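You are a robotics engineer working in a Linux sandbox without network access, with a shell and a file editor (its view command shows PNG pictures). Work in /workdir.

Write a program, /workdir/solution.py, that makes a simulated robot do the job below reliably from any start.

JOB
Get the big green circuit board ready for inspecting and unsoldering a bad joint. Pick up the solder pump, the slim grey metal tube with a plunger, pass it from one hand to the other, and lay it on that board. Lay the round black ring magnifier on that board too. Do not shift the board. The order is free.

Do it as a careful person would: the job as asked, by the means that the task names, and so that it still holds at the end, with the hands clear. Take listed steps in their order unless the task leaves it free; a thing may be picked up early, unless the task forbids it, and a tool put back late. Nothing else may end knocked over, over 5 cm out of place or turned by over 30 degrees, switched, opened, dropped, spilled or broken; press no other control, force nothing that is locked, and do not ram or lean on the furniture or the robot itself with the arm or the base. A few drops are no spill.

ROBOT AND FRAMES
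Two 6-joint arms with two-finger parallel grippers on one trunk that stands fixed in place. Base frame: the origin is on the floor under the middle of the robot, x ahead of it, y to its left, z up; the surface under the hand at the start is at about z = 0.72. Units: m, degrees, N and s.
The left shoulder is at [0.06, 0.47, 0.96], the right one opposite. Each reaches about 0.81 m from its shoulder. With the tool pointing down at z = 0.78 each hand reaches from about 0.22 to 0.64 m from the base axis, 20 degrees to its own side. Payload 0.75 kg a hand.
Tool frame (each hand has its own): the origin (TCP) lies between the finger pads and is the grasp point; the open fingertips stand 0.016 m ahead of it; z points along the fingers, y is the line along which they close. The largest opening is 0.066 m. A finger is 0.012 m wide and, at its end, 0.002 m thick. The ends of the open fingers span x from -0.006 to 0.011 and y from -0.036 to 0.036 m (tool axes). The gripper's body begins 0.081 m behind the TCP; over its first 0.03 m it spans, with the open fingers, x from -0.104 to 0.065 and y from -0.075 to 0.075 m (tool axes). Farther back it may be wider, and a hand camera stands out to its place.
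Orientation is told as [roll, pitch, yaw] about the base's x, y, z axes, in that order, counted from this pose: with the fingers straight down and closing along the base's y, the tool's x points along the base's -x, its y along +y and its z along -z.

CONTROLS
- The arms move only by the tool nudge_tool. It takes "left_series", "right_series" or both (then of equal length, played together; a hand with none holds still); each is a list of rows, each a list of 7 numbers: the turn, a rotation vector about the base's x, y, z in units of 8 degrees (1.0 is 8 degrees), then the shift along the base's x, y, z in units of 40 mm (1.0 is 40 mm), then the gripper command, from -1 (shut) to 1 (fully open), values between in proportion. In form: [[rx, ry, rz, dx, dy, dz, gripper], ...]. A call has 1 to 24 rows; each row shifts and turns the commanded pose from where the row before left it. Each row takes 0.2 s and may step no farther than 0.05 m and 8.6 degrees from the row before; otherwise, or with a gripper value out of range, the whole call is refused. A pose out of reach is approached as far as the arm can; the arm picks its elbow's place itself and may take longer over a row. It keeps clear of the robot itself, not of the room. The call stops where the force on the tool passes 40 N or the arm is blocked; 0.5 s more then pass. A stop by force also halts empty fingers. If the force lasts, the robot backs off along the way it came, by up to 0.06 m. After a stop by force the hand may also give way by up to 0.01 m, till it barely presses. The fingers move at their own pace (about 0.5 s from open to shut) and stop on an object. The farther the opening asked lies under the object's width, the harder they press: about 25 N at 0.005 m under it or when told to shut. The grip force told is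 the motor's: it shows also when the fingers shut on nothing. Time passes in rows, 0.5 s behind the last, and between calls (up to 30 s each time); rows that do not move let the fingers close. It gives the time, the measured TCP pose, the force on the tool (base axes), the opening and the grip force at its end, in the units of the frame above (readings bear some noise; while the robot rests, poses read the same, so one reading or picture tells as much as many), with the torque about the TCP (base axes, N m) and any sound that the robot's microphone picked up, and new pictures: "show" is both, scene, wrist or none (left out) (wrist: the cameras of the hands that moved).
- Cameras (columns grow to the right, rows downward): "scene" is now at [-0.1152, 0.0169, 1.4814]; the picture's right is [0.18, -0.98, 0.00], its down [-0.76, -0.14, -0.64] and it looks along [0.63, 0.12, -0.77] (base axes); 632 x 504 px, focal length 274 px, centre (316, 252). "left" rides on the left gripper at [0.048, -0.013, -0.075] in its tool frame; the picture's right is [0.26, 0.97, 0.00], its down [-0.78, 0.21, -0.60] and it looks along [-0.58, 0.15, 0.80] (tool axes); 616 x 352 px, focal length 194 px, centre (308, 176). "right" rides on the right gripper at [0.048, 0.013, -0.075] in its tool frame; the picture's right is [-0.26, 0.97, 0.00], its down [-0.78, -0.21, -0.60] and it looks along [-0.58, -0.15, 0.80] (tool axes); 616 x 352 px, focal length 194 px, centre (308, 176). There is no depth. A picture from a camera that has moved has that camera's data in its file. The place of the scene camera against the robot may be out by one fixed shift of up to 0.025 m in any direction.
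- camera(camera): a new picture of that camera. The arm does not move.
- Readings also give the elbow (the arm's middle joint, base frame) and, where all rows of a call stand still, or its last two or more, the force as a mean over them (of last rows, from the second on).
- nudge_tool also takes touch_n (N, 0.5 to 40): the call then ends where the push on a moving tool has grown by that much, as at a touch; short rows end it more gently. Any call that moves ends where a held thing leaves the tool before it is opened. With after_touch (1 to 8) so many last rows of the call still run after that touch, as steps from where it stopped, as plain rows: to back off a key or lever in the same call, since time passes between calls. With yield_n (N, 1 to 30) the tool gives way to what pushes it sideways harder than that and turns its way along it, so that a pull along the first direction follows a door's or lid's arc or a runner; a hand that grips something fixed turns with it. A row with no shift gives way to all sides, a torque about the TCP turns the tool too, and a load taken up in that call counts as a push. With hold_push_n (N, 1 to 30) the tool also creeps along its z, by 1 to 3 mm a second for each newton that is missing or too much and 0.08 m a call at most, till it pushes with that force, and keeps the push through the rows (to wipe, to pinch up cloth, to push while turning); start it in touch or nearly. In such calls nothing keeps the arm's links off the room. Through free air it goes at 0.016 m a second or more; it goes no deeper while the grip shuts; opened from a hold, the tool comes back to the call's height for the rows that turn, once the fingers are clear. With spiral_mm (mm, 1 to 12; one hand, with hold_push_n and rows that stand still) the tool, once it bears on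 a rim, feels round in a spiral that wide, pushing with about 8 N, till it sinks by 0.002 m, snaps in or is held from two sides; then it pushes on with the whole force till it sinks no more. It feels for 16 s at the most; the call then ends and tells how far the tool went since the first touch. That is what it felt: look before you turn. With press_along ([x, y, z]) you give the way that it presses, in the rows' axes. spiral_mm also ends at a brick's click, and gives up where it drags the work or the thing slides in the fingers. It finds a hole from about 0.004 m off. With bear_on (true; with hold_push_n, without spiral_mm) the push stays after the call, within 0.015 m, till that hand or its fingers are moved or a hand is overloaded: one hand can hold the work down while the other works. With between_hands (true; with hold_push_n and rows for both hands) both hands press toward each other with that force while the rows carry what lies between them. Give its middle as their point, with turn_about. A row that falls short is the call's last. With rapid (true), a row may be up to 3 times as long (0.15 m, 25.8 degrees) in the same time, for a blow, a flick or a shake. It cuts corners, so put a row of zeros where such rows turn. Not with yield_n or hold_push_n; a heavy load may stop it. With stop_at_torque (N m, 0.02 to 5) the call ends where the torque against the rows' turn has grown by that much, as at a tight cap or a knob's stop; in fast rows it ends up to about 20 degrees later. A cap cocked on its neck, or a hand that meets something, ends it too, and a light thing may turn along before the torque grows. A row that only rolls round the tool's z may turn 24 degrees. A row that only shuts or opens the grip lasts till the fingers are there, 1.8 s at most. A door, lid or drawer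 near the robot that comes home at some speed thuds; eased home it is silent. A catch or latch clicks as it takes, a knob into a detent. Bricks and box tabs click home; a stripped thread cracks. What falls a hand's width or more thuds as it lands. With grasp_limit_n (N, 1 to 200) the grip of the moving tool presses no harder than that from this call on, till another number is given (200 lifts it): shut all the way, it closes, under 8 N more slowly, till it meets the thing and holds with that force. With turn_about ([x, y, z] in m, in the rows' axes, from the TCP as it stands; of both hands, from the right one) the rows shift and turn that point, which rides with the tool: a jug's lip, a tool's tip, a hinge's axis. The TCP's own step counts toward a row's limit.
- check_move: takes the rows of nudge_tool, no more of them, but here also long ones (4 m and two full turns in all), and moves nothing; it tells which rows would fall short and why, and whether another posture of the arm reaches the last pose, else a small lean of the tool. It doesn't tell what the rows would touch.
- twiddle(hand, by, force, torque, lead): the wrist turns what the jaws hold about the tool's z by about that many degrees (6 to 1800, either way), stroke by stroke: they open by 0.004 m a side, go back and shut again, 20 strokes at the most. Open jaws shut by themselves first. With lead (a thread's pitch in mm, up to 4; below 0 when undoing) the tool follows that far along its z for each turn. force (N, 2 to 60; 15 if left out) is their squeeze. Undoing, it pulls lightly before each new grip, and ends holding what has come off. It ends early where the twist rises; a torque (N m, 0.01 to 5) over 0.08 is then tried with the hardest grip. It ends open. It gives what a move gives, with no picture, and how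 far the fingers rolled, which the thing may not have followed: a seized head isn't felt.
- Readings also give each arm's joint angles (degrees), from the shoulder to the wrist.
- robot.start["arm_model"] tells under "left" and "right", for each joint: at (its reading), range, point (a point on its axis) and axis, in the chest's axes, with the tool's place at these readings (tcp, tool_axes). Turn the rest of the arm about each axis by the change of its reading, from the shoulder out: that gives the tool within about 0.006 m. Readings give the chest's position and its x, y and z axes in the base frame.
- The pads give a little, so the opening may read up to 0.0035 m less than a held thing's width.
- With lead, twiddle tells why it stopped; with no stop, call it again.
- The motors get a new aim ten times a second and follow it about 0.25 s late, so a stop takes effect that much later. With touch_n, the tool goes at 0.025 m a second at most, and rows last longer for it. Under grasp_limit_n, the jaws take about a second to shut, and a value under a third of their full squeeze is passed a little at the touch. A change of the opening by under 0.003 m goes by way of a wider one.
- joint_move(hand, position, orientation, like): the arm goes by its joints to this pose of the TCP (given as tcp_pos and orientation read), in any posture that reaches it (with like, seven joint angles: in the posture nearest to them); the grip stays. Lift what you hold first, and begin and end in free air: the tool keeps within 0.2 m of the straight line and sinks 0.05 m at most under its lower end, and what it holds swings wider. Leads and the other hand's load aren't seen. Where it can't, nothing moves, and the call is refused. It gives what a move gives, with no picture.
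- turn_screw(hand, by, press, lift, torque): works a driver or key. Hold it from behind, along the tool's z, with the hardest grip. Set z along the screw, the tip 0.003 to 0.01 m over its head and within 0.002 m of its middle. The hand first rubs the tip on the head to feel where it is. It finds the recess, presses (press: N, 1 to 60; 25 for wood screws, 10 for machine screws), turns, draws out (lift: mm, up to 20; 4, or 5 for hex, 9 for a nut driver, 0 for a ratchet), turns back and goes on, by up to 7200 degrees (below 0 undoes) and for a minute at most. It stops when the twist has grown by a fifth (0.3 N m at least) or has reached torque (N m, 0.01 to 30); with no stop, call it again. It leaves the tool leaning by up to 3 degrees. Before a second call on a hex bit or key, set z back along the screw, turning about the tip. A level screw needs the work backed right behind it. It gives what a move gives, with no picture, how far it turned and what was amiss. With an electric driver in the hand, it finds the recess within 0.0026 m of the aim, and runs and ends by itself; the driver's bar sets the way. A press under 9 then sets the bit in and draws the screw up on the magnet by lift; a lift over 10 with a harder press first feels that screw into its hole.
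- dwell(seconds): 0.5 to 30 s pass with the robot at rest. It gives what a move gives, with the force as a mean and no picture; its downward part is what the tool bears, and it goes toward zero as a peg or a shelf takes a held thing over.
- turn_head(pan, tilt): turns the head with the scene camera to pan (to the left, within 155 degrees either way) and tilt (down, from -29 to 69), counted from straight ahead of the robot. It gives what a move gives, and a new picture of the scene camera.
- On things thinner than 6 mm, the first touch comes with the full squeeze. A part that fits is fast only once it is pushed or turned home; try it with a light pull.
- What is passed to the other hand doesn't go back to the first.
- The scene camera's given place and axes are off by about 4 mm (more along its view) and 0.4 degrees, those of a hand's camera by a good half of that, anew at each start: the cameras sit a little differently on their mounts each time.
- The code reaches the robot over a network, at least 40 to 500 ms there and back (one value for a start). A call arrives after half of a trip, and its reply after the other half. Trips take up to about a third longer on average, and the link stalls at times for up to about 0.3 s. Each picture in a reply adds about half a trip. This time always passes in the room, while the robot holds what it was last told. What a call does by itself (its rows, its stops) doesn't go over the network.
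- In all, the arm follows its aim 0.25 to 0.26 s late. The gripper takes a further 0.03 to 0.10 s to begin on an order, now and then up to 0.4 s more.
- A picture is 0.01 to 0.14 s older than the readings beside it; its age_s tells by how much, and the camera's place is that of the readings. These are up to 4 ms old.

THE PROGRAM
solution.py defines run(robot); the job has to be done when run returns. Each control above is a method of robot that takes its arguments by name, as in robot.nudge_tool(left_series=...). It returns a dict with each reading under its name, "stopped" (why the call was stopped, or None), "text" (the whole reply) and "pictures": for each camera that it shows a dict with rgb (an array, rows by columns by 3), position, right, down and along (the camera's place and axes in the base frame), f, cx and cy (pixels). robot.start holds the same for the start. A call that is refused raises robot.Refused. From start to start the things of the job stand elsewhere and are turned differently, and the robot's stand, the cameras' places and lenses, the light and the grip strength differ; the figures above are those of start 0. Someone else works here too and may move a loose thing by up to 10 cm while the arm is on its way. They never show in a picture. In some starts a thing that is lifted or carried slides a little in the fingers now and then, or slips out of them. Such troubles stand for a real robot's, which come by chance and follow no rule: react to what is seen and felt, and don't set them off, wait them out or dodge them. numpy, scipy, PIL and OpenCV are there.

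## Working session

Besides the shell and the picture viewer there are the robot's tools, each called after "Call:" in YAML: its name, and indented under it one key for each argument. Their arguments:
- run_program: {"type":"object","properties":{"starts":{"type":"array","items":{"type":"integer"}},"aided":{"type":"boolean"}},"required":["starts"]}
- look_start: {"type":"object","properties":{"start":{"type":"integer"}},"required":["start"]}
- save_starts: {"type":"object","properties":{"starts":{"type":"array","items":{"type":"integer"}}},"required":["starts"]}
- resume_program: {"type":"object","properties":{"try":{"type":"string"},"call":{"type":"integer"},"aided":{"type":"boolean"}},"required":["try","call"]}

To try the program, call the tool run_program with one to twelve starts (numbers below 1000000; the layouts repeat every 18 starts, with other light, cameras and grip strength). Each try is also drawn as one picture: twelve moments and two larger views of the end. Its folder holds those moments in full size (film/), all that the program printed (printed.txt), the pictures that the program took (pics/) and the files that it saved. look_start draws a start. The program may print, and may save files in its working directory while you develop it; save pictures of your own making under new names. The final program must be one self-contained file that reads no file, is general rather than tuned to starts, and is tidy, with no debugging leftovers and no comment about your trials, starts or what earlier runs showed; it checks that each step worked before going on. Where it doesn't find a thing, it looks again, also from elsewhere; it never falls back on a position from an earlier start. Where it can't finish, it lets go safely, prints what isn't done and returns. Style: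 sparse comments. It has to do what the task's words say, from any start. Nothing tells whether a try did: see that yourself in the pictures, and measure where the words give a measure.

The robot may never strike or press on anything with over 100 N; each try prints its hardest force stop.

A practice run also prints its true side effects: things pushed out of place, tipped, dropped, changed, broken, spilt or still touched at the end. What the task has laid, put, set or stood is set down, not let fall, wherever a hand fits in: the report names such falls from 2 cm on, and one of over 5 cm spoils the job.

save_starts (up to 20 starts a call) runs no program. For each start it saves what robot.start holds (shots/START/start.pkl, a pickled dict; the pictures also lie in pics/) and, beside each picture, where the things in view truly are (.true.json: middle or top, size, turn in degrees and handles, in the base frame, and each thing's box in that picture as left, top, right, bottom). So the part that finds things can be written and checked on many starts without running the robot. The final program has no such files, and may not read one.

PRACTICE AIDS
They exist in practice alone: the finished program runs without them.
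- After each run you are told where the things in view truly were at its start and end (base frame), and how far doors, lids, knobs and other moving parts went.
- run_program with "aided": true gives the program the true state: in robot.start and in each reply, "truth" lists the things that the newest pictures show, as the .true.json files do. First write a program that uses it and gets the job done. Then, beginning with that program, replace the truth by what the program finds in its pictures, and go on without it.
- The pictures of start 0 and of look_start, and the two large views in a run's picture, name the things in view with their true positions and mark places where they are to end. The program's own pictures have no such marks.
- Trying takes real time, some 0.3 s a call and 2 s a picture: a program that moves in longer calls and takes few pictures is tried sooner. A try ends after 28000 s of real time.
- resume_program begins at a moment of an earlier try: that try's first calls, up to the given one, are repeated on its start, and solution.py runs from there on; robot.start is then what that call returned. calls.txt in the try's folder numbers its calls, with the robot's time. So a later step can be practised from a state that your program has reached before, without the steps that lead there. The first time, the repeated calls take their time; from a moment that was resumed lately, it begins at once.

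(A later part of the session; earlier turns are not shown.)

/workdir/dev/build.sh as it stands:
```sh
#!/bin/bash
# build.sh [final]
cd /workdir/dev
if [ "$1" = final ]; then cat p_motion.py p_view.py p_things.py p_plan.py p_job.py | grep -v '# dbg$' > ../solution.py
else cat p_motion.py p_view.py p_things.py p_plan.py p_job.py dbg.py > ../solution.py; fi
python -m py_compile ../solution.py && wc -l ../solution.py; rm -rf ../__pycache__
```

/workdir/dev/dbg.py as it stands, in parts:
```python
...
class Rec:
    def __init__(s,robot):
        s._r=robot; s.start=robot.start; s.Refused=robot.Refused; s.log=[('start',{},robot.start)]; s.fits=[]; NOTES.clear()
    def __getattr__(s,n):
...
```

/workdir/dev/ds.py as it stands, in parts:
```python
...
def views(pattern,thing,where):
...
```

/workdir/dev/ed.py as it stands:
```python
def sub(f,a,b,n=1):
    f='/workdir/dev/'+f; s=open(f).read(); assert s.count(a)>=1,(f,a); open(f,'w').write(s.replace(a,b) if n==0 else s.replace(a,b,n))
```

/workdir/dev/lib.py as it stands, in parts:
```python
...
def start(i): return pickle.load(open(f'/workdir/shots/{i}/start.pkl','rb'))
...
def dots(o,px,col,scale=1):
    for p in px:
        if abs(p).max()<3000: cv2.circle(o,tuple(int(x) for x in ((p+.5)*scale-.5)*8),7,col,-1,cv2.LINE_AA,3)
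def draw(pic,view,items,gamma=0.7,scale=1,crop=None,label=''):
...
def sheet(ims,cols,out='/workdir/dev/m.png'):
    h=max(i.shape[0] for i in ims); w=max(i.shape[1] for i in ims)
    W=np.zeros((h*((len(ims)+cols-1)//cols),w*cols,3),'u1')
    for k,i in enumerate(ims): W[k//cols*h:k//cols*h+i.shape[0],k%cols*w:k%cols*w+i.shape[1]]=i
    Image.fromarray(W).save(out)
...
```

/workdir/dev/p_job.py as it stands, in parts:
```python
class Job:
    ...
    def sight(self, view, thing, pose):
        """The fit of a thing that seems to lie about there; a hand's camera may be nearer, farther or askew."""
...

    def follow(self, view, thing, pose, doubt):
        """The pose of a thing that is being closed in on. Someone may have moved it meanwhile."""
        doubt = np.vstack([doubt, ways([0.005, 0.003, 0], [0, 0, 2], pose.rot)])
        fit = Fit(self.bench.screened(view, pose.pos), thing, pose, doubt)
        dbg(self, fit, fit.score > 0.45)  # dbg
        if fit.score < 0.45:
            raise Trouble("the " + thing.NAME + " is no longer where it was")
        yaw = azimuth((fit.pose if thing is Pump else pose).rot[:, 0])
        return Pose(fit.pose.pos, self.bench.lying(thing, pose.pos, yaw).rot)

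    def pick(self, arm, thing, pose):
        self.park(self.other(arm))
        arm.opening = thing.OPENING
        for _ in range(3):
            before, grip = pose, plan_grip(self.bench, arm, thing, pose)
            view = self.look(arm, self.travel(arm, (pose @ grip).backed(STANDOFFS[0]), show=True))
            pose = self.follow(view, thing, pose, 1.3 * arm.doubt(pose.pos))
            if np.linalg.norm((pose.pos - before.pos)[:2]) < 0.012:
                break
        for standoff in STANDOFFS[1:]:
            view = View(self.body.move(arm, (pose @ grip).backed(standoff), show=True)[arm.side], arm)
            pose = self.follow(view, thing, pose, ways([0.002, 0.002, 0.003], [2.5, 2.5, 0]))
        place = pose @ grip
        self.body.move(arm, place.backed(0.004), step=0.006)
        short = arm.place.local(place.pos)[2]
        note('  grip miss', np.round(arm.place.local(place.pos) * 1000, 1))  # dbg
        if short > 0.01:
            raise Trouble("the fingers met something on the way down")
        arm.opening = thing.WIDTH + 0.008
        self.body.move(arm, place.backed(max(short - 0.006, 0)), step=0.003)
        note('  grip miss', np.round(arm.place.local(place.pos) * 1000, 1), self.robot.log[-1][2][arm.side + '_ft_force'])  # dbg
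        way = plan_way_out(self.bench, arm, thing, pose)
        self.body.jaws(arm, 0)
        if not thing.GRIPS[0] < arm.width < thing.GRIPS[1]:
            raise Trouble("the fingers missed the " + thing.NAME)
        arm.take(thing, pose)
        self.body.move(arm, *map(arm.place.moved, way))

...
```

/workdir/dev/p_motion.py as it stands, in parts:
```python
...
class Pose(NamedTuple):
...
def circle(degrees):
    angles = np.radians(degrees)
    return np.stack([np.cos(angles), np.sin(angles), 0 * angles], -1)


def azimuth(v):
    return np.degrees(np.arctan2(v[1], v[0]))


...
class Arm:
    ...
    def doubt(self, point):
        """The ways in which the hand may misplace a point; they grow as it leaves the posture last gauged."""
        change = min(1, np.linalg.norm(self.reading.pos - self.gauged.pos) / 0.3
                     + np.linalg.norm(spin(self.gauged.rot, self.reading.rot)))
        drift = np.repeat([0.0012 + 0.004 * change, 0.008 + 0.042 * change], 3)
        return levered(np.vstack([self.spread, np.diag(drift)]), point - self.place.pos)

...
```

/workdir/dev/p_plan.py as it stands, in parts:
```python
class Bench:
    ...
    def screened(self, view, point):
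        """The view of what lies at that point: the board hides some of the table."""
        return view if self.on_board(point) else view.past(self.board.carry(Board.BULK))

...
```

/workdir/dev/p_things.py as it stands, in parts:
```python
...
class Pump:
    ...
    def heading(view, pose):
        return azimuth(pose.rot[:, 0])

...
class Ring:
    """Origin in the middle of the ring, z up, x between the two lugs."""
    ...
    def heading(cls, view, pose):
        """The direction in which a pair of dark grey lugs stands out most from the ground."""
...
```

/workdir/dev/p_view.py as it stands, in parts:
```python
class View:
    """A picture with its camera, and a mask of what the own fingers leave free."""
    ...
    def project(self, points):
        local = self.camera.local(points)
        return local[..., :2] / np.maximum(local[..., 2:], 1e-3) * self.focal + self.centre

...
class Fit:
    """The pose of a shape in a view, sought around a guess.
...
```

View /workdir/dev/m.png

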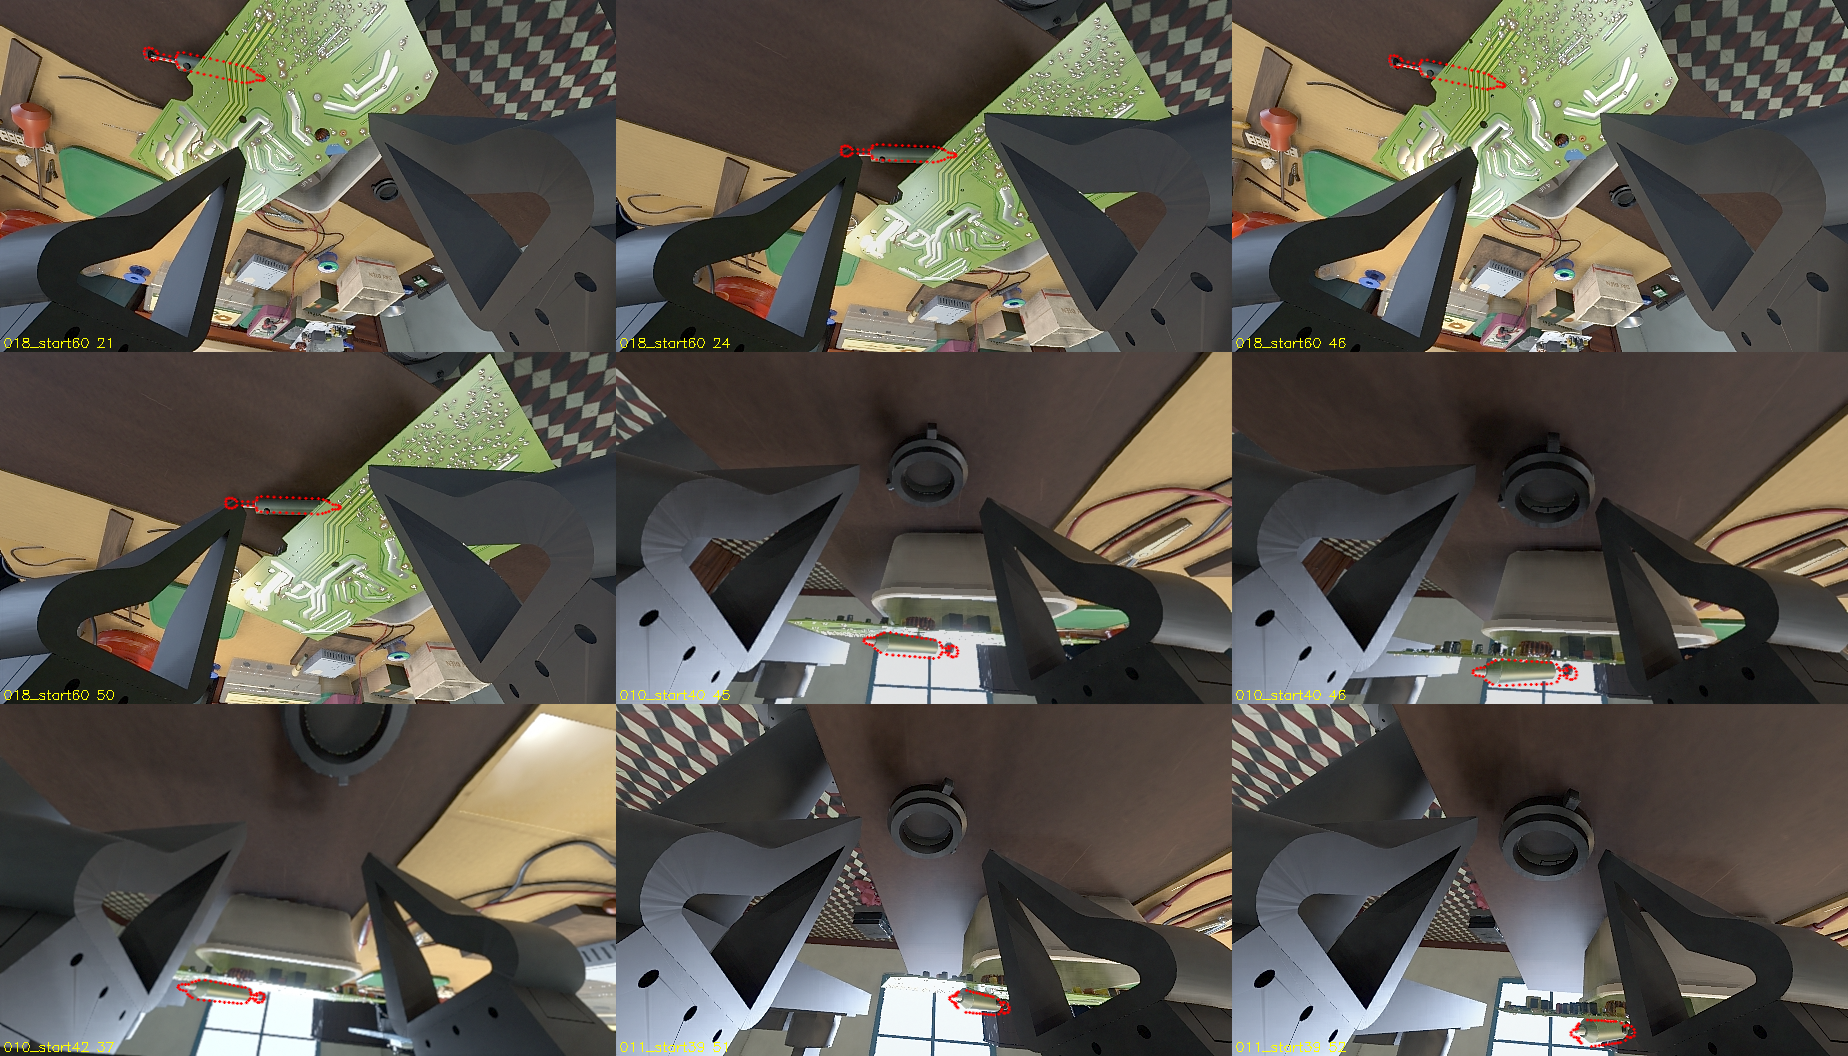

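```bash
cd /workdir/dev; python - <<'E'
from ed import sub
sub('p_job.py','''    def follow(self, view, thing, pose, doubt):''','''    def follow(self, view, thing, pose, doubt, ends):''')
sub('p_job.py','''        fit = Fit(self.bench.screened(view, pose.pos), thing, pose, doubt)
''','''        view = self.bench.screened(view, pose.pos)
        fit = max((Fit(view, thing, pose @ end, doubt) for end in ends), key=lambda fit: fit.score)
''')
sub('p_job.py','''1.3 * arm.doubt(pose.pos))''','''1.3 * arm.doubt(pose.pos), thing.ENDS)''')
sub('p_job.py','''[2.5, 2.5, 0]))''','''[2.5, 2.5, 0]), thing.ENDS[:1])''')
E
cat > rh.py <<'E'
from ds import *
class R: pass
D=[]
for name,k,side,view,bench,pose,pic in views('01[0-8]*',Ring,'table'):
    if side=='scene' or ('start60' in name and k>60) or ('012_start47' in name and k>60): continue
    r=R(); r.start=start(0); r.log=[0]; r.fits=[]; job=Job(r); job.bench=bench; f=job.sight(view,Ring,pose)
    if f.score>.55: D.append((name,k,pic,tuple(view.camera),view.image[...,3].astype('u1'),tuple(f.pose),azimuth(pose.rot[:,0])-22))
pickle.dump(D,open('/tmp/rh.pkl','wb'))
E
python rh.py; cat > rh2.py <<'E'
from lib import *
ims=[]; n={}
for name,k,pic,cam,free,pose,yaw in pickle.load(open('/tmp/rh.pkl','rb')):
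    view=View(pic); view.camera=Pose(*cam); view.image[...,3]=free; pose=Pose(*pose); h=Ring.heading(view,pose); e=(h-yaw+180)%360-180; d=np.linalg.norm(view.camera.pos-pose.pos)
    n.setdefault(d>.19,[]).append(abs(e)<15)
    if abs(e)>15:
        s=26*d; o=draw(pic,view,[],scale=s)
        for a,col in ((h,(255,0,0)),(yaw,(0,255,0))): dots(o,view.project(pose.pos+0.038*circle(a+Ring.LUGS)),col,s); dots(o,view.project(pose.pos+0.037*circle(a+Ring.LUGS)),col,s)
        o=cv2.getRectSubPix(o,(440,440),tuple(float(x) for x in np.round(view.project(pose.pos)*s))); cv2.putText(o,'%s %d d%.2f e%.0f'%(name,k,d,e),(3,435),0,.5,(255,255,0)); ims.append(o)
print({k:(sum(v),len(v)) for k,v in n.items()}); sheet(ims[:12],4)
E
python rh2.py
```

```text
{np.True_: (np.int64(41), 49), np.False_: (np.int64(23), 33)}
```

View /workdir/dev/m.png

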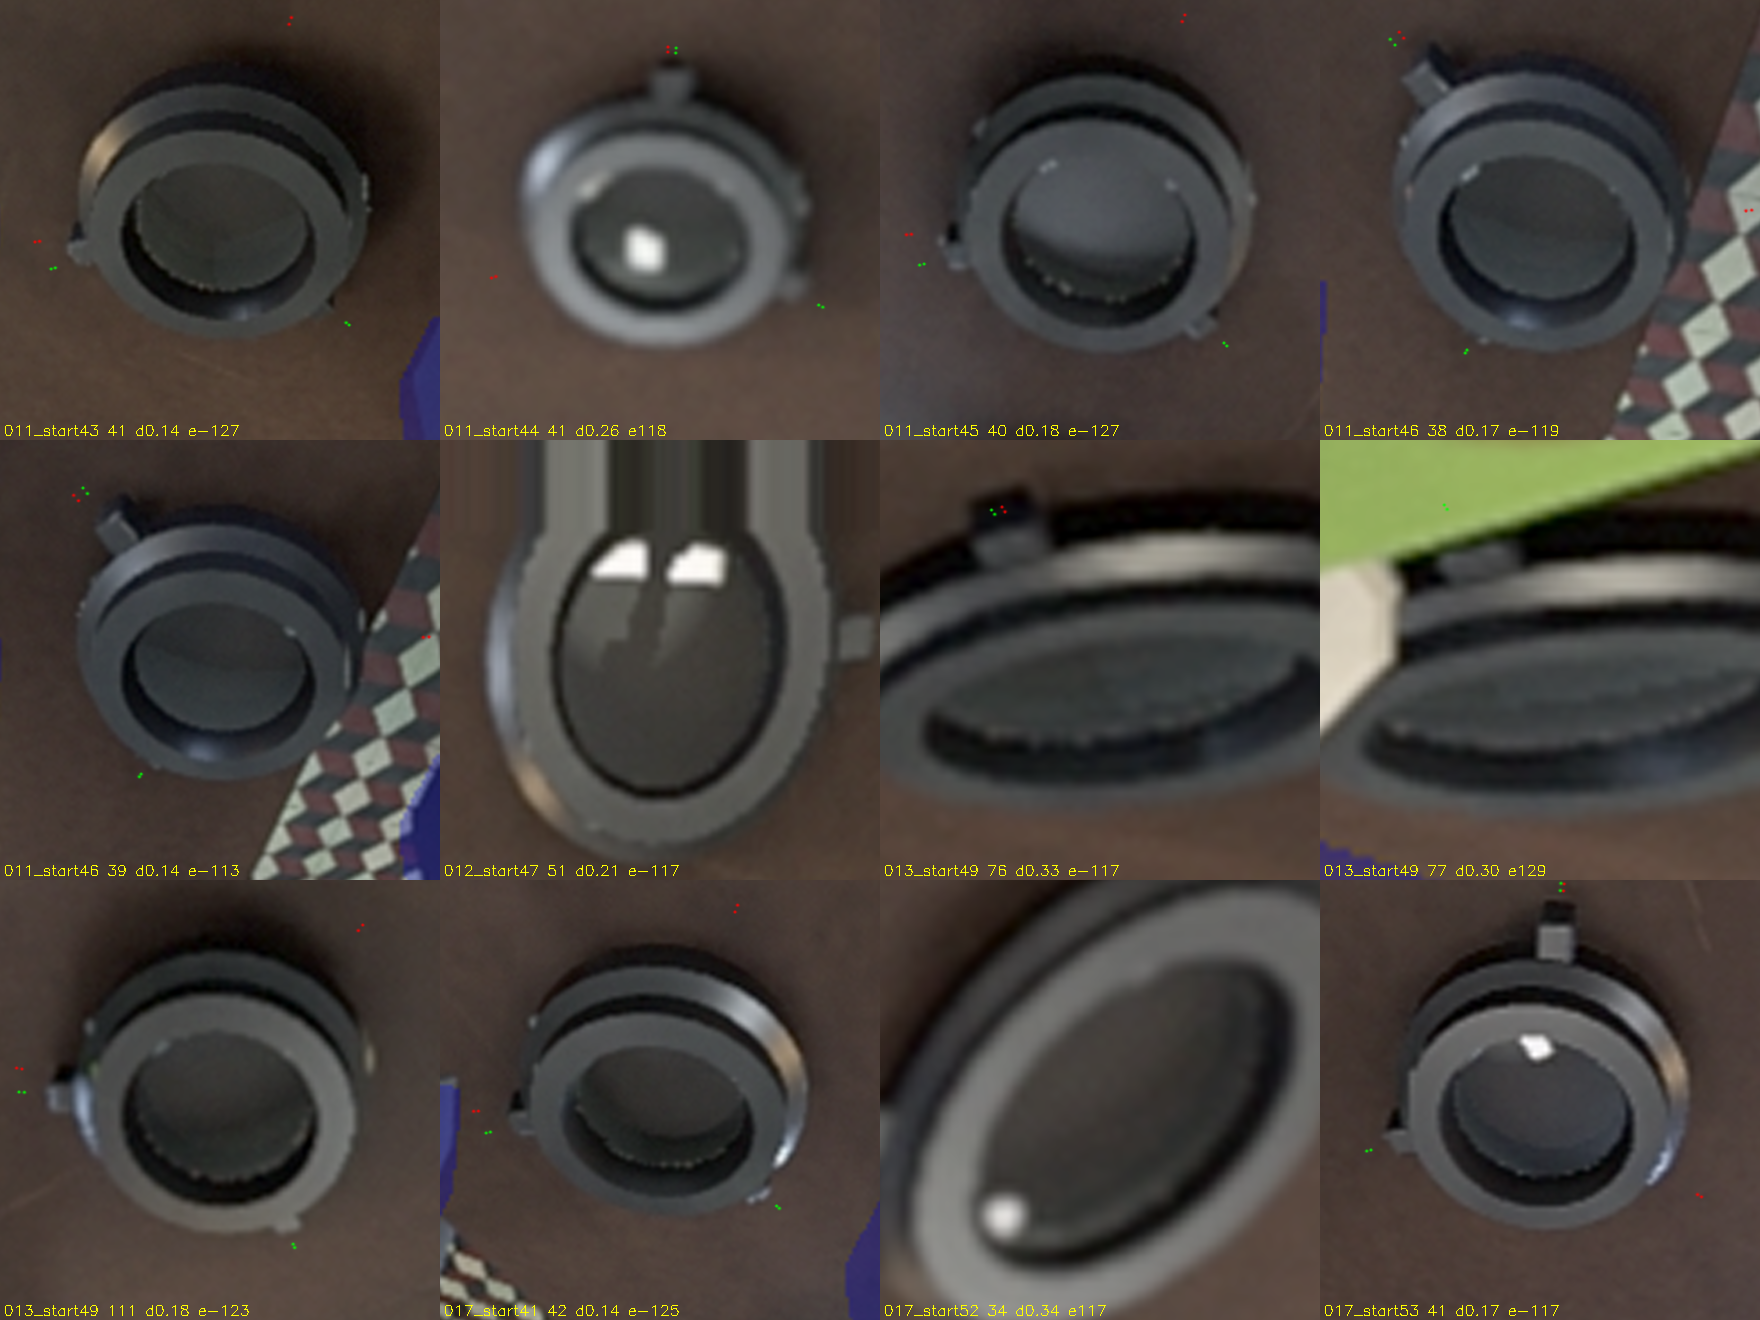

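```bash
cd /workdir; for r in runs/01[0-8]*; do [ -f $r/dbg.txt ] && echo -n "$(basename $r): " && grep -m1 "magn.*hold" $r/dbg.txt | awk '{printf "%s ", $NF}'; echo -n "; "; done; echo; grep -A16 "^53 l boar" runs/018_start54/dbg.txt | grep -v BAD | cut -c1-120;  grep -A12 "plan grip the ring" runs/018_start54/dbg.txt | cut -c1-120; grep -A12 "plan grip the ring" runs/011_start44/dbg.txt | cut -c1-120
```

```text
010_start36: 52.6 ; 010_start37: ; 010_start39: ; 010_start40: 52.9 ; 010_start42: ; 011_start37: 52.6 ; 011_start39: 52.5 ; 011_start43: 52.5 ; 011_start44: 52.7 ; 011_start45: 52.6 ; 011_start46: 52.4 ; 012_start47: 52.5 ; 012_start48: 52.8 ; 013_start47: 52.6 ; 013_start49: 51.9 ; 013_start50: 52.7 ; ; ; ; 017_start38: 52.7 ; 017_start41: 52.4 ; 017_start51: 52.3 ; 017_start52: 52.7 ; 017_start53: 52.5 ; 017_start55: 52.5 ; 017_start58: 52.2 ; 017_start64: 52.3 ; 018_start54: 51.7 ; 018_start56: 52.7 ; 018_start60: 52.0 ; 
53 l boar 0.63 u0.64 s0.76 z0.9 bias [ -6.4 -11.6  -3.3] skew [ 2.5 -0.6 -3.4]
53 l pump 0.71 u0.12 s1.00 z1.9 at [501.  31. 812.] yaw -38 d [ 2.6  3.3 -1.2]
55 s magn 0.72 u0.07 s1.00 z0.4 at [544. 201. 728.] yaw -0 d [-0.3  1.5  0. ]
   plan look there cost 2.80
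56 l boar 0.37 u0.62 s0.17 z0.6 bias [ -7.5 -12.1  -1.9] skew [ 1.5  0.3 -3.6]
56 l magn 0.72 u0.11 s1.00 z0.2 at [542. 201. 727.] yaw -0 d [ 0.4 -0.2 -1.3]
   plan grip the ring magnifier cost 0.16
57 l magn 0.69 u0.11 s1.00 z0.6 at [546. 201. 729.] yaw 120 d [3.6 0.1 0.5]
58 l magn 0.65 u0.18 s1.00 z0.5 at [546. 202. 728.] yaw 120 d [ 0.6  0.5 -0.8]
59 l magn 0.65 u0.31 s1.00 z0.4 at [547. 202. 728.] yaw 120 d [ 0.6  0.4 -0.2]
  grip miss [0.6 0.9 4.2]
  grip miss [-0.4 -0.7 -0.4] [-16.1, 6.3, 5.5]
   plan grip the ring magnifier cost 0.16
57 l magn 0.69 u0.11 s1.00 z0.6 at [546. 201. 729.] yaw 120 d [3.6 0.1 0.5]
58 l magn 0.65 u0.18 s1.00 z0.5 at [546. 202. 728.] yaw 120 d [ 0.6  0.5 -0.8]
59 l magn 0.65 u0.31 s1.00 z0.4 at [547. 202. 728.] yaw 120 d [ 0.6  0.4 -0.2]
  grip miss [0.6 0.9 4.2]
  grip miss [-0.4 -0.7 -0.4] [-16.1, 6.3, 5.5]
   plan lift it clear cost 0.18
64 l magn 0.42 u0.22 s0.84 z2.1 hold [14.   1.2 11.3] s -8.4 pitch 16.5 w 51.7
   plan lay the ring magnifier cost 0.21
67 l boar 0.56 u0.72 s0.58 z0.5 bias [ -8.3 -10.7  -1.7] skew [ 2.6 -0.8 -3.4]
67 l magn 0.58 u0.38 s0.84 z1.6 hold [13.6  2.3 10.2] s -6.1 pitch 26.0 w 51.7
   plan lay the ring magnifier cost 0.20
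68 l boar 0.52 u0.65 s0.60 z0.6 bias [ -9.4 -11.5  -1.8] skew [ 2.7 -0.8 -3.7]
   plan grip the ring magnifier cost 0.00
38 l magn 0.68 u0.09 s1.00 z0.7 at [491. 413. 728.] yaw 120 d [-4.7  4.7 -0.2]
39 l magn 0.08 u0.17 s1.00 z2.8 BAD at [500. 408. 732.] yaw 120 d [ 9.7 -5.6  4.3]
## SETBACK 39 the ring magnifier is no longer where it was
   plan look there cost 2.80
41 l magn 0.84 u0.10 s1.00 z0.6 at [556. 397. 731.] yaw -0 d [-0.9  1.8  2.7]
   plan look there cost 2.80
42 l magn 0.76 u0.06 s1.00 z0.6 at [556. 395. 729.] yaw -0 d [-1.3  2.1  1.5]
   plan grip the ring magnifier cost 0.00
43 l magn 0.72 u0.09 s1.00 z0.6 at [552. 399. 728.] yaw 123 d [-4.5  4.1 -0. ]
44 l magn 0.73 u0.13 s1.00 z0.6 at [552. 401. 727.] yaw 123 d [ 0.3  2.  -0.9]
45 l magn 0.69 u0.20 s1.00 z0.3 at [552. 401. 727.] yaw 123 d [ 0.3  0.4 -0.6]
  grip miss [-0.4 -1.3  3.4]
  grip miss [ 0.3  0.1 -0.6] [-15.0, 3.4, 6.1]
   plan lift it clear cost 0.00
50 l magn 0.71 u0.28 s0.87 z0.9 hold [ 2.9 -1.3 10.9] s 1.2 pitch 18.0 w 52.7
   plan lay the ring magnifier cost 0.32
53 l boar 0.59 u0.72 s0.61 z1.3 bias [-12.3  10.5  -0.6] skew [ 1.6 -2.4 -2. ]
53 l magn 0.83 u0.56 s0.88 z0.3 hold [ 3.5 -1.5 11.4] s 1.5 pitch 17.6 w 52.7
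   plan lay the ring magnifier cost 0.31
54 l boar 0.57 u0.72 s0.56 z0.6 bias [-12.7   9.7  -0.1] skew [ 1.7 -2.5 -2. ]
```

```bash
cd /workdir/dev; python t.py | cut -c1-60,130-230 | sed -n '3p;6p;8p;11,12p'; ./build.sh
```

```text
1 (  -0 p-12 r 24) c12 sl16 out 34 meet( -10 p 12 r-50)z0.86ay( -37 p 18 r  0)[-127  -12    8] | 2.80 4.92 0.52 2.44 0.00 2.80 0.01 0.01 0.25 t0.6
4 (  -0 p 24 r  0) c20 sl19 out 93 meet(  -0 p 12 r-55)z0.86y( -32 p 21 r  0)[-127  -12    8] | 2.80 1.20 1.08 2.88 0.37 2.80 0.72 0.30 0.42 t0.6
6 (  -0 p -0 r 12) c23 sl19 out 17 meet( -20 p 12 r-50)z0.86y( -39 p 18 r -0)[-127  -12    8] | 2.80 0.65 0.18 2.44 1.18 2.80 0.00 0.00 0.47 t0.4
9 (  -0 p -6 r  0) c23 sl15 out 30 meet( -20 p 12 r-45)z0.86ay( -37 p 18 r  0)[-127  -12    8] | 2.80 0.23 0.44 2.41 0.00 2.80 0.02 0.18 0.22 t0.4
10 (  -0 p  6 r 24) c16 sl14 out 33 meet( -10 p 12 r-45)z0.8ay( -33 p 18 r  0)[-127  -12    8] | 2.80 3.54 0.36 2.38 0.45 2.80 0.00 0.00 0.40 t0.5
1260 ../solution.py
```

Call:
run_program:
  starts: [60,55,57,59,61,63]
  aided: true

```text
start 60: the program ran to its end; ended at 155 s after 58 calls; force stops 0; side effects: none; picture: runs/020_start60/film.png
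truly, at the start (base frame, m): solder pump middle [0.41, -0.261, 0.73], turned 168.0 degrees; green circuit board middle [0.453, -0.117, 0.785], turned -106.0 degrees; ring magnifier middle [0.474, 0.143, 0.728], turned -173.0 degrees; solder pump button middle [0.448, -0.269, 0.742], slid to -0.0 (shut 0.0, open 0.003); solder pump plunger middle [0.49, -0.278, 0.73], slid to -0.0 (shut 0.0, open 0.032); blue film capacitor middle [0.44, -0.019, 0.752], turned -49.0 degrees; black wire offcut middle [0.573, -0.264, 0.726]; black eight microfarad capacitor middle [0.429, -0.025, 0.733], turned -89.0 degrees; open parts tub middle [0.47, -0.05, 0.755], turned -90.0 degrees; brown four microfarad capacitor middle [0.52, -0.014, 0.755], turned -17.0 degrees; hand coil of solder middle [0.629, -0.281, 0.728], turned -78.0 degrees; brown five microfarad capacitor middle [0.517, -0.023, 0.734], turned -9.0 degrees; red screwdriver middle [0.763, -0.418, 0.736], turned -6.0 degrees; rusty flat file middle [0.665, -0.444, 0.726], turned 164.0 degrees; terminal strip middle [0.727, -0.431, 0.73], turned -85.0 degrees; long-nose pliers handle middle [0.64, -0.029, 0.732], turned to -0.0 degrees (shut 0.0, open 32.0)
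truly, at the end (base frame, m): solder pump middle [0.405, -0.063, 0.813], turned 119.0 degrees; green circuit board middle [0.453, -0.117, 0.785], turned -106.0 degrees; ring magnifier middle [0.326, -0.092, 0.81], turned -143.0 degrees; solder pump plunger middle [0.445, -0.135, 0.81], slid to -0.0 (shut 0.0, open 0.032); black wire offcut middle [0.573, -0.264, 0.726]; hand coil of solder middle [0.629, -0.281, 0.728], turned -78.0 degrees; forty-seven ohm resistor middle [0.6, 0.493, 0.725], turned -82.0 degrees; open parts tub middle [0.47, -0.05, 0.755], turned -90.0 degrees; red screwdriver middle [0.763, -0.418, 0.736], turned -6.0 degrees; rusty flat file middle [0.665, -0.444, 0.726], turned 164.0 degrees; blue film capacitor middle [0.44, -0.019, 0.752], turned -49.0 degrees; black eight microfarad capacitor middle [0.429, -0.025, 0.733], turned -89.0 degrees
truly, parts that move: solder pump button slides from 0 (shut) to 3 (open) mm: -0 at the start, -0 to -0 on the way, -0 at the end; solder pump plunger slides from 0 (shut) to 32 (open) mm: -0 at the start, -0 to -0 on the way, -0 at the end; long-nose pliers handle turns from 0 (shut) to 32 (open) degrees: -0 at the start, -0 to -0 on the way, -0 at the end

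start 55: the program ran to its end; ended at 166 s after 56 calls; force stops 0; side effects: none; picture: runs/020_start55/film.png
truly, at the start (base frame, m): solder pump middle [0.406, -0.175, 0.73], turned 145.0 degrees; green circuit board middle [0.453, -0.067, 0.785], turned -106.0 degrees; ring magnifier middle [0.431, 0.282, 0.728], turned -118.0 degrees; blue film capacitor middle [0.44, 0.031, 0.752], turned -49.0 degrees; black eight microfarad capacitor middle [0.429, 0.025, 0.733], turned -89.0 degrees; open parts tub middle [0.47, 0.0, 0.755], turned -90.0 degrees; solder pump plunger middle [0.473, -0.221, 0.73], slid to -0.0 (shut 0.0, open 0.032); brown four microfarad capacitor middle [0.52, 0.036, 0.755], turned -17.0 degrees; brown five microfarad capacitor middle [0.517, 0.027, 0.734], turned -9.0 degrees; black wire offcut middle [0.573, -0.214, 0.726]; hand coil of solder middle [0.629, -0.231, 0.728], turned -78.0 degrees; long-nose pliers handle middle [0.64, 0.021, 0.732], turned to -0.0 degrees (shut 0.0, open 32.0); long-nose pliers middle [0.654, 0.033, 0.732], turned 92.0 degrees
truly, at the end (base frame, m): solder pump middle [0.403, -0.014, 0.813], turned 121.0 degrees; green circuit board middle [0.453, -0.067, 0.785], turned -106.0 degrees; ring magnifier middle [0.321, -0.041, 0.81], turned 70.0 degrees; solder pump plunger middle [0.446, -0.084, 0.81], slid to -0.0 (shut 0.0, open 0.032); black wire offcut middle [0.573, -0.214, 0.726]; rusty flat file middle [0.665, -0.394, 0.726], turned 164.0 degrees; red screwdriver middle [0.763, -0.368, 0.736], turned -6.0 degrees; hand coil of solder middle [0.629, -0.231, 0.728], turned -78.0 degrees; forty-seven ohm resistor middle [0.6, 0.543, 0.725], turned -82.0 degrees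; blue film capacitor middle [0.44, 0.031, 0.752], turned -49.0 degrees; two-part wire box middle [0.735, 0.377, 0.765], turned -73.0 degrees; brown four microfarad capacitor middle [0.52, 0.036, 0.755], turned -17.0 degrees; terminal strip middle [0.727, -0.381, 0.73], turned -85.0 degrees
truly, parts that move: solder pump plunger slides from 0 (shut) to 32 (open) mm: -0 at the start, -0 to -0 on the way, -0 at the end; long-nose pliers handle turns from 0 (shut) to 32 (open) degrees: -0 at the start, -0 to -0 on the way, -0 at the end; solder pump button slides from 0 (shut) to 3 (open) mm: -0 at the start, -0 to -0 on the way, -0 at the end

start 57: the program ran to its end; ended at 182 s after 60 calls; force stops 0; side effects: none; picture: runs/020_start57/film.png
truly, at the start (base frame, m): solder pump middle [0.458, -0.36, 0.73], turned 112.0 degrees; green circuit board middle [0.503, -0.067, 0.785], turned -106.0 degrees; ring magnifier middle [0.385, 0.158, 0.728], turned -149.0 degrees; solder pump button middle [0.472, -0.396, 0.742], slid to -0.0 (shut 0.0, open 0.003); blue film capacitor middle [0.49, 0.031, 0.752], turned -49.0 degrees; open parts tub middle [0.52, 0.0, 0.755], turned -90.0 degrees; black eight microfarad capacitor middle [0.479, 0.025, 0.733], turned -89.0 degrees; solder pump plunger middle [0.488, -0.436, 0.73], slid to -0.0 (shut 0.0, open 0.032); black wire offcut middle [0.623, -0.214, 0.726]; black point-three microfarad capacitor middle [0.521, 0.031, 0.732], turned -87.0 degrees; brown four microfarad capacitor middle [0.57, 0.036, 0.755], turned -17.0 degrees; brown five microfarad capacitor middle [0.567, 0.027, 0.734], turned -9.0 degrees; hand coil of solder middle [0.679, -0.231, 0.728], turned -78.0 degrees
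truly, at the end (base frame, m): solder pump middle [0.456, -0.013, 0.813], turned 129.0 degrees; green circuit board middle [0.503, -0.067, 0.785], turned -106.0 degrees; ring magnifier middle [0.371, -0.039, 0.81], turned 77.0 degrees; solder pump plunger middle [0.508, -0.077, 0.81], slid to -0.0 (shut 0.0, open 0.032); black wire offcut middle [0.623, -0.214, 0.726]; forty-seven ohm resistor middle [0.65, 0.543, 0.725], turned -82.0 degrees; hand coil of solder middle [0.679, -0.231, 0.728], turned -78.0 degrees; rusty flat file middle [0.715, -0.394, 0.726], turned 164.0 degrees
truly, parts that move: solder pump button slides from 0 (shut) to 3 (open) mm: -0 at the start, -0 to -0 on the way, -0 at the end; solder pump plunger slides from 0 (shut) to 32 (open) mm: -0 at the start, -0 to -0 on the way, -0 at the end; wire strippers handle turns from 0 (shut) to 32 (open) degrees: -0 at the start, -0 to -0 on the way, -0 at the end; long-nose pliers handle turns from 0 (shut) to 32 (open) degrees: -0 at the start, -0 to -0 on the way, -0 at the end
Setback: the ring magnifier is no longer where it was

start 59: the program ran to its end; ended at 197 s after 60 calls; force stops 0; side effects: none; picture: runs/020_start59/film.png
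truly, at the start (base frame, m): solder pump middle [0.423, -0.365, 0.73], turned 32.0 degrees; green circuit board middle [0.503, -0.067, 0.785], turned -106.0 degrees; ring magnifier middle [0.399, 0.165, 0.728], turned 69.0 degrees; solder pump plunger middle [0.354, -0.409, 0.73], slid to -0.0 (shut 0.0, open 0.032); blue film capacitor middle [0.49, 0.031, 0.752], turned -49.0 degrees; open parts tub middle [0.52, 0.0, 0.755], turned -90.0 degrees; black wire offcut middle [0.623, -0.214, 0.726]; black point-three microfarad capacitor middle [0.521, 0.031, 0.732], turned -87.0 degrees; brown four microfarad capacitor middle [0.57, 0.036, 0.755], turned -17.0 degrees; brown five microfarad capacitor middle [0.567, 0.027, 0.734], turned -9.0 degrees; hand coil of solder middle [0.679, -0.231, 0.728], turned -78.0 degrees
truly, at the end (base frame, m): solder pump middle [0.452, -0.016, 0.814], turned 127.0 degrees; green circuit board middle [0.503, -0.067, 0.785], turned -106.0 degrees; ring magnifier middle [0.369, -0.041, 0.81], turned 80.0 degrees; solder pump plunger middle [0.502, -0.081, 0.81], slid to -0.0 (shut 0.0, open 0.032); black wire offcut middle [0.623, -0.214, 0.726]; hand coil of solder middle [0.679, -0.231, 0.728], turned -78.0 degrees; rusty flat file middle [0.715, -0.394, 0.726], turned 164.0 degrees; blue film capacitor middle [0.49, 0.031, 0.752], turned -49.0 degrees; red screwdriver middle [0.813, -0.368, 0.736], turned -6.0 degrees
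truly, parts that move: solder pump plunger slides from 0 (shut) to 32 (open) mm: -0 at the start, -0 to -0 on the way, -0 at the end; solder pump button slides from 0 (shut) to 3 (open) mm: -0 at the start, -0 to -0 on the way, -0 at the end; wire strippers handle turns from 0 (shut) to 32 (open) degrees: -0 at the start, -0 to -0 on the way, -0 at the end; long-nose pliers handle turns from 0 (shut) to 32 (open) degrees: -0 at the start, -0 to -0 on the way, -0 at the end
Setback: the ring magnifier is no longer where it was

start 61: the program ran to its end; ended at 201 s after 69 calls; force stops 0; side effects: none; picture: runs/020_start61/film.png
truly, at the start (base frame, m): solder pump middle [0.489, -0.446, 0.73], turned -13.0 degrees; green circuit board middle [0.453, -0.117, 0.785], turned -106.0 degrees; ring magnifier middle [0.342, 0.231, 0.728], turned -118.0 degrees; blue film capacitor middle [0.44, -0.019, 0.752], turned -49.0 degrees; black eight microfarad capacitor middle [0.429, -0.025, 0.733], turned -89.0 degrees; open parts tub middle [0.47, -0.05, 0.755], turned -90.0 degrees; black point-three microfarad capacitor middle [0.471, -0.019, 0.732], turned -87.0 degrees; brown four microfarad capacitor middle [0.52, -0.014, 0.755], turned -17.0 degrees; solder pump plunger middle [0.41, -0.429, 0.73], slid to -0.0 (shut 0.0, open 0.032); brown five microfarad capacitor middle [0.517, -0.023, 0.734], turned -9.0 degrees; black wire offcut middle [0.573, -0.264, 0.726]; hand coil of solder middle [0.629, -0.281, 0.728], turned -78.0 degrees; long-nose pliers handle middle [0.64, -0.029, 0.732], turned to -0.0 degrees (shut 0.0, open 32.0); long-nose pliers middle [0.654, -0.017, 0.732], turned 92.0 degrees; red screwdriver middle [0.763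, -0.418, 0.736], turned -6.0 degrees
truly, at the end (base frame, m): solder pump middle [0.407, -0.063, 0.813], turned 121.0 degrees; green circuit board middle [0.453, -0.117, 0.785], turned -106.0 degrees; ring magnifier middle [0.323, -0.094, 0.809], turned 135.0 degrees; solder pump plunger middle [0.448, -0.133, 0.81], slid to -0.0 (shut 0.0, open 0.032); black wire offcut middle [0.573, -0.264, 0.726]; hand coil of solder middle [0.629, -0.281, 0.728], turned -78.0 degrees; forty-seven ohm resistor middle [0.6, 0.493, 0.725], turned -82.0 degrees; red screwdriver middle [0.763, -0.418, 0.736], turned -6.0 degrees; rusty flat file middle [0.665, -0.444, 0.726], turned 164.0 degrees; open parts tub middle [0.47, -0.05, 0.755], turned -90.0 degrees; blue film capacitor middle [0.44, -0.019, 0.752], turned -49.0 degrees; green nine-volt battery middle [0.67, 0.498, 0.728], turned -100.0 degrees; black eight microfarad capacitor middle [0.429, -0.025, 0.733], turned -89.0 degrees
truly, parts that move: solder pump plunger slides from 0 (shut) to 32 (open) mm: -0 at the start, -0 to -0 on the way, -0 at the end; long-nose pliers handle turns from 0 (shut) to 32 (open) degrees: -0 at the start, -0 to -0 on the way, -0 at the end; solder pump button slides from 0 (shut) to 3 (open) mm: -0 at the start, -0 to -0 on the way, -0 at the end; wire strippers handle turns from 0 (shut) to 32 (open) degrees: -0 at the start, -0 to -0 on the way, -0 at the end
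Setback: the solder pump is no longer where it was

start 63: the program ran to its end; ended at 165 s after 57 calls; force stops 0; side effects: none; picture: runs/020_start63/film.png
truly, at the start (base frame, m): solder pump middle [0.363, -0.208, 0.73], turned 16.0 degrees; green circuit board middle [0.453, -0.067, 0.785], turned -106.0 degrees; ring magnifier middle [0.394, 0.148, 0.728], turned 119.0 degrees; solder pump button middle [0.326, -0.219, 0.742], slid to -0.0 (shut 0.0, open 0.003); solder pump plunger middle [0.285, -0.231, 0.73], slid to -0.0 (shut 0.0, open 0.032); blue film capacitor middle [0.44, 0.031, 0.752], turned -49.0 degrees; black eight microfarad capacitor middle [0.429, 0.025, 0.733], turned -89.0 degrees; open parts tub middle [0.47, 0.0, 0.755], turned -90.0 degrees; black point-three microfarad capacitor middle [0.471, 0.031, 0.732], turned -87.0 degrees; brown four microfarad capacitor middle [0.52, 0.036, 0.755], turned -17.0 degrees; black wire offcut middle [0.573, -0.214, 0.726]; brown five microfarad capacitor middle [0.517, 0.027, 0.734], turned -9.0 degrees; hand coil of solder middle [0.629, -0.231, 0.728], turned -78.0 degrees; long-nose pliers handle middle [0.64, 0.021, 0.732], turned to -0.0 degrees (shut 0.0, open 32.0); long-nose pliers middle [0.654, 0.033, 0.732], turned 92.0 degrees; red screwdriver middle [0.763, -0.368, 0.736], turned -6.0 degrees
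truly, at the end (base frame, m): solder pump middle [0.401, -0.013, 0.813], turned 126.0 degrees; green circuit board middle [0.453, -0.067, 0.785], turned -106.0 degrees; ring magnifier middle [0.325, -0.043, 0.809], turned 157.0 degrees; solder pump plunger middle [0.449, -0.079, 0.811], slid to -0.0 (shut 0.0, open 0.032); black wire offcut middle [0.573, -0.214, 0.726]; rusty flat file middle [0.665, -0.394, 0.726], turned 164.0 degrees; blue film capacitor middle [0.44, 0.031, 0.752], turned -49.0 degrees; red screwdriver middle [0.763, -0.368, 0.736], turned -6.0 degrees; hand coil of solder middle [0.629, -0.231, 0.728], turned -78.0 degrees; forty-seven ohm resistor middle [0.6, 0.543, 0.725], turned -82.0 degrees; black eight microfarad capacitor middle [0.429, 0.025, 0.733], turned -89.0 degrees; brown four microfarad capacitor middle [0.52, 0.036, 0.755], turned -17.0 degrees; black point-three microfarad capacitor middle [0.471, 0.031, 0.732], turned -87.0 degrees
truly, parts that move: solder pump button slides from 0 (shut) to 3 (open) mm: -0 at the start, -0 to -0 on the way, -0 at the end; solder pump plunger slides from 0 (shut) to 32 (open) mm: -0 at the start, -0 to -0 on the way, -0 at the end; long-nose pliers handle turns from 0 (shut) to 32 (open) degrees: -0 at the start, -0 to -0 on the way, -0 at the end
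```

```bash
cd /workdir; sed -n 1,12p runs/018_start60/calls.txt | cut -c1-110; sed -n 12,19p runs/017_start55/calls.txt | cut -c1-110; cd dev; python - <<'E'
from ed import sub
sub('dbg.py',"s.start=robot.start;","s.start=robot.start if 'arm_model' in robot.start else {**pickle.load(open('/workdir/shots/0/start.pkl','rb')),**robot.start};")
E
./build.sh; head -c 600 /workdir/runs/016_start49/calls.txt
```

```text
1 4.6 s nudge_tool
2 5.8 s turn_head
3 13.8 s turn_head
4 19.4 s nudge_tool
5 26.7 s nudge_tool
6 29.9 s nudge_tool
7 32.6 s nudge_tool
8 35.4 s nudge_tool
9 41.0 s nudge_tool
10 48.3 s nudge_tool
11 57.5 s nudge_tool
12 58.6 s turn_head
12 39.6 s camera
13 43.3 s nudge_tool
14 44.4 s nudge_tool
15 45.7 s nudge_tool
16 48.1 s nudge_tool
17 52.6 s nudge_tool
18 59.5 s nudge_tool
19 61.1 s nudge_tool
1260 ../solution.py
1 4.6 s nudge_tool
2 6.3 s turn_head
3 14.0 s turn_head
4 19.4 s nudge_tool
5 25.1 s nudge_tool
6 27.6 s nudge_tool
7 30.4 s nudge_tool
8 34.6 s nudge_tool
9 37.6 s nudge_tool
10 41.0 s nudge_tool
11 42.8 s nudge_tool
12 44.7 s nudge_tool
13 46.1 s nudge_tool
14 47.3 s nudge_tool
15 48.6 s nudge_tool
16 50.8 s nudge_tool
17 51.0 s camera
18 53.5 s nudge_tool
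19 59.0 s nudge_tool
20 60.0 s nudge_tool
21 62.4 s nudge_tool
22 63.7 s nudge_tool
23 69.2 s nudge_tool
24 70.4 s nudge_tool
25 72.5 s nudge_tool
26 76.1 s nudge_tool
27 81.6 s nudge_tool
28 82.5 s nudge_tool
29 83.7 s nudge_tool
30 85.0 
```

Call:
resume_program:
  try: "018_start60"
  call: 8
  aided: true

```text
start 60: the program ran to its end; ended at 311 s after 90 calls; force stops 0; side effects: none; picture: runs/021_start60/film.png
truly, at the start (base frame, m): solder pump middle [0.41, -0.261, 0.73], turned 168.0 degrees; green circuit board middle [0.453, -0.117, 0.785], turned -106.0 degrees; ring magnifier middle [0.474, 0.143, 0.728], turned -173.0 degrees; solder pump button middle [0.448, -0.269, 0.742], slid to -0.0 (shut 0.0, open 0.003); solder pump plunger middle [0.49, -0.278, 0.73], slid to -0.0 (shut 0.0, open 0.032); blue film capacitor middle [0.44, -0.019, 0.752], turned -49.0 degrees; black wire offcut middle [0.573, -0.264, 0.726]; black eight microfarad capacitor middle [0.429, -0.025, 0.733], turned -89.0 degrees; open parts tub middle [0.47, -0.05, 0.755], turned -90.0 degrees; brown four microfarad capacitor middle [0.52, -0.014, 0.755], turned -17.0 degrees; hand coil of solder middle [0.629, -0.281, 0.728], turned -78.0 degrees; brown five microfarad capacitor middle [0.517, -0.023, 0.734], turned -9.0 degrees; red screwdriver middle [0.763, -0.418, 0.736], turned -6.0 degrees; rusty flat file middle [0.665, -0.444, 0.726], turned 164.0 degrees; terminal strip middle [0.727, -0.431, 0.73], turned -85.0 degrees; long-nose pliers handle middle [0.64, -0.029, 0.732], turned to -0.0 degrees (shut 0.0, open 32.0)
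truly, at the end (base frame, m): solder pump middle [0.406, -0.06, 0.812], turned 125.0 degrees; green circuit board middle [0.453, -0.117, 0.785], turned -106.0 degrees; ring magnifier middle [0.325, -0.092, 0.809], turned -143.0 degrees; solder pump plunger middle [0.453, -0.127, 0.81], slid to -0.0 (shut 0.0, open 0.032); black wire offcut middle [0.573, -0.264, 0.726]; hand coil of solder middle [0.629, -0.281, 0.728], turned -78.0 degrees; forty-seven ohm resistor middle [0.6, 0.493, 0.725], turned -82.0 degrees; open parts tub middle [0.47, -0.05, 0.755], turned -90.0 degrees; red screwdriver middle [0.763, -0.418, 0.736], turned -6.0 degrees; rusty flat file middle [0.665, -0.444, 0.726], turned 164.0 degrees; blue film capacitor middle [0.44, -0.019, 0.752], turned -49.0 degrees; black eight microfarad capacitor middle [0.429, -0.025, 0.733], turned -89.0 degrees
truly, parts that move: solder pump button slides from 0 (shut) to 3 (open) mm: -0 at the start, -0 to -0 on the way, -0 at the end; solder pump plunger slides from 0 (shut) to 32 (open) mm: -0 at the start, -0 to -0 on the way, -0 at the end; long-nose pliers handle turns from 0 (shut) to 32 (open) degrees: -0 at the start, -0 to -0 on the way, -0 at the end; wire strippers handle turns from 0 (shut) to 32 (open) degrees: -0 at the start, -0 to -0 on the way, -0 at the end
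Setback: the solder pump is no longer where it was
Setback: the solder pump left no room for the other hand
```

Call:
resume_program:
  try: "017_start55"
  call: 17
  aided: true

```text
start 55: the program ran to its end; ended at 250 s after 68 calls; force stops 0; side effects: none; picture: runs/022_start55/film.png
truly, at the start (base frame, m): solder pump middle [0.406, -0.175, 0.73], turned 145.0 degrees; green circuit board middle [0.453, -0.067, 0.785], turned -106.0 degrees; ring magnifier middle [0.431, 0.282, 0.728], turned -118.0 degrees; blue film capacitor middle [0.44, 0.031, 0.752], turned -49.0 degrees; black eight microfarad capacitor middle [0.429, 0.025, 0.733], turned -89.0 degrees; open parts tub middle [0.47, 0.0, 0.755], turned -90.0 degrees; solder pump plunger middle [0.473, -0.221, 0.73], slid to -0.0 (shut 0.0, open 0.032); brown four microfarad capacitor middle [0.52, 0.036, 0.755], turned -17.0 degrees; brown five microfarad capacitor middle [0.517, 0.027, 0.734], turned -9.0 degrees; black wire offcut middle [0.573, -0.214, 0.726]; hand coil of solder middle [0.629, -0.231, 0.728], turned -78.0 degrees; long-nose pliers handle middle [0.64, 0.021, 0.732], turned to -0.0 degrees (shut 0.0, open 32.0); long-nose pliers middle [0.654, 0.033, 0.732], turned 92.0 degrees
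truly, at the end (base frame, m): solder pump middle [0.405, -0.014, 0.813], turned 123.0 degrees; green circuit board middle [0.453, -0.067, 0.785], turned -106.0 degrees; ring magnifier middle [0.322, -0.041, 0.81], turned 71.0 degrees; solder pump plunger middle [0.45, -0.083, 0.81], slid to -0.0 (shut 0.0, open 0.032); black wire offcut middle [0.573, -0.214, 0.726]; rusty flat file middle [0.665, -0.394, 0.726], turned 164.0 degrees; red screwdriver middle [0.763, -0.368, 0.736], turned -6.0 degrees; hand coil of solder middle [0.629, -0.231, 0.728], turned -78.0 degrees; forty-seven ohm resistor middle [0.6, 0.543, 0.725], turned -82.0 degrees; blue film capacitor middle [0.44, 0.031, 0.752], turned -49.0 degrees; two-part wire box middle [0.735, 0.377, 0.765], turned -73.0 degrees; brown four microfarad capacitor middle [0.52, 0.036, 0.755], turned -17.0 degrees
truly, parts that move: solder pump plunger slides from 0 (shut) to 32 (open) mm: -0 at the start, -0 to -0 on the way, -0 at the end; long-nose pliers handle turns from 0 (shut) to 32 (open) degrees: -0 at the start, -0 to -0 on the way, -0 at the end; solder pump button slides from 0 (shut) to 3 (open) mm: -0 at the start, -0 to -0 on the way, -0 at the end
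Setback: stopped in row 14 (right hand): the held thing left the tool; the commanded pose is now the measured one
```

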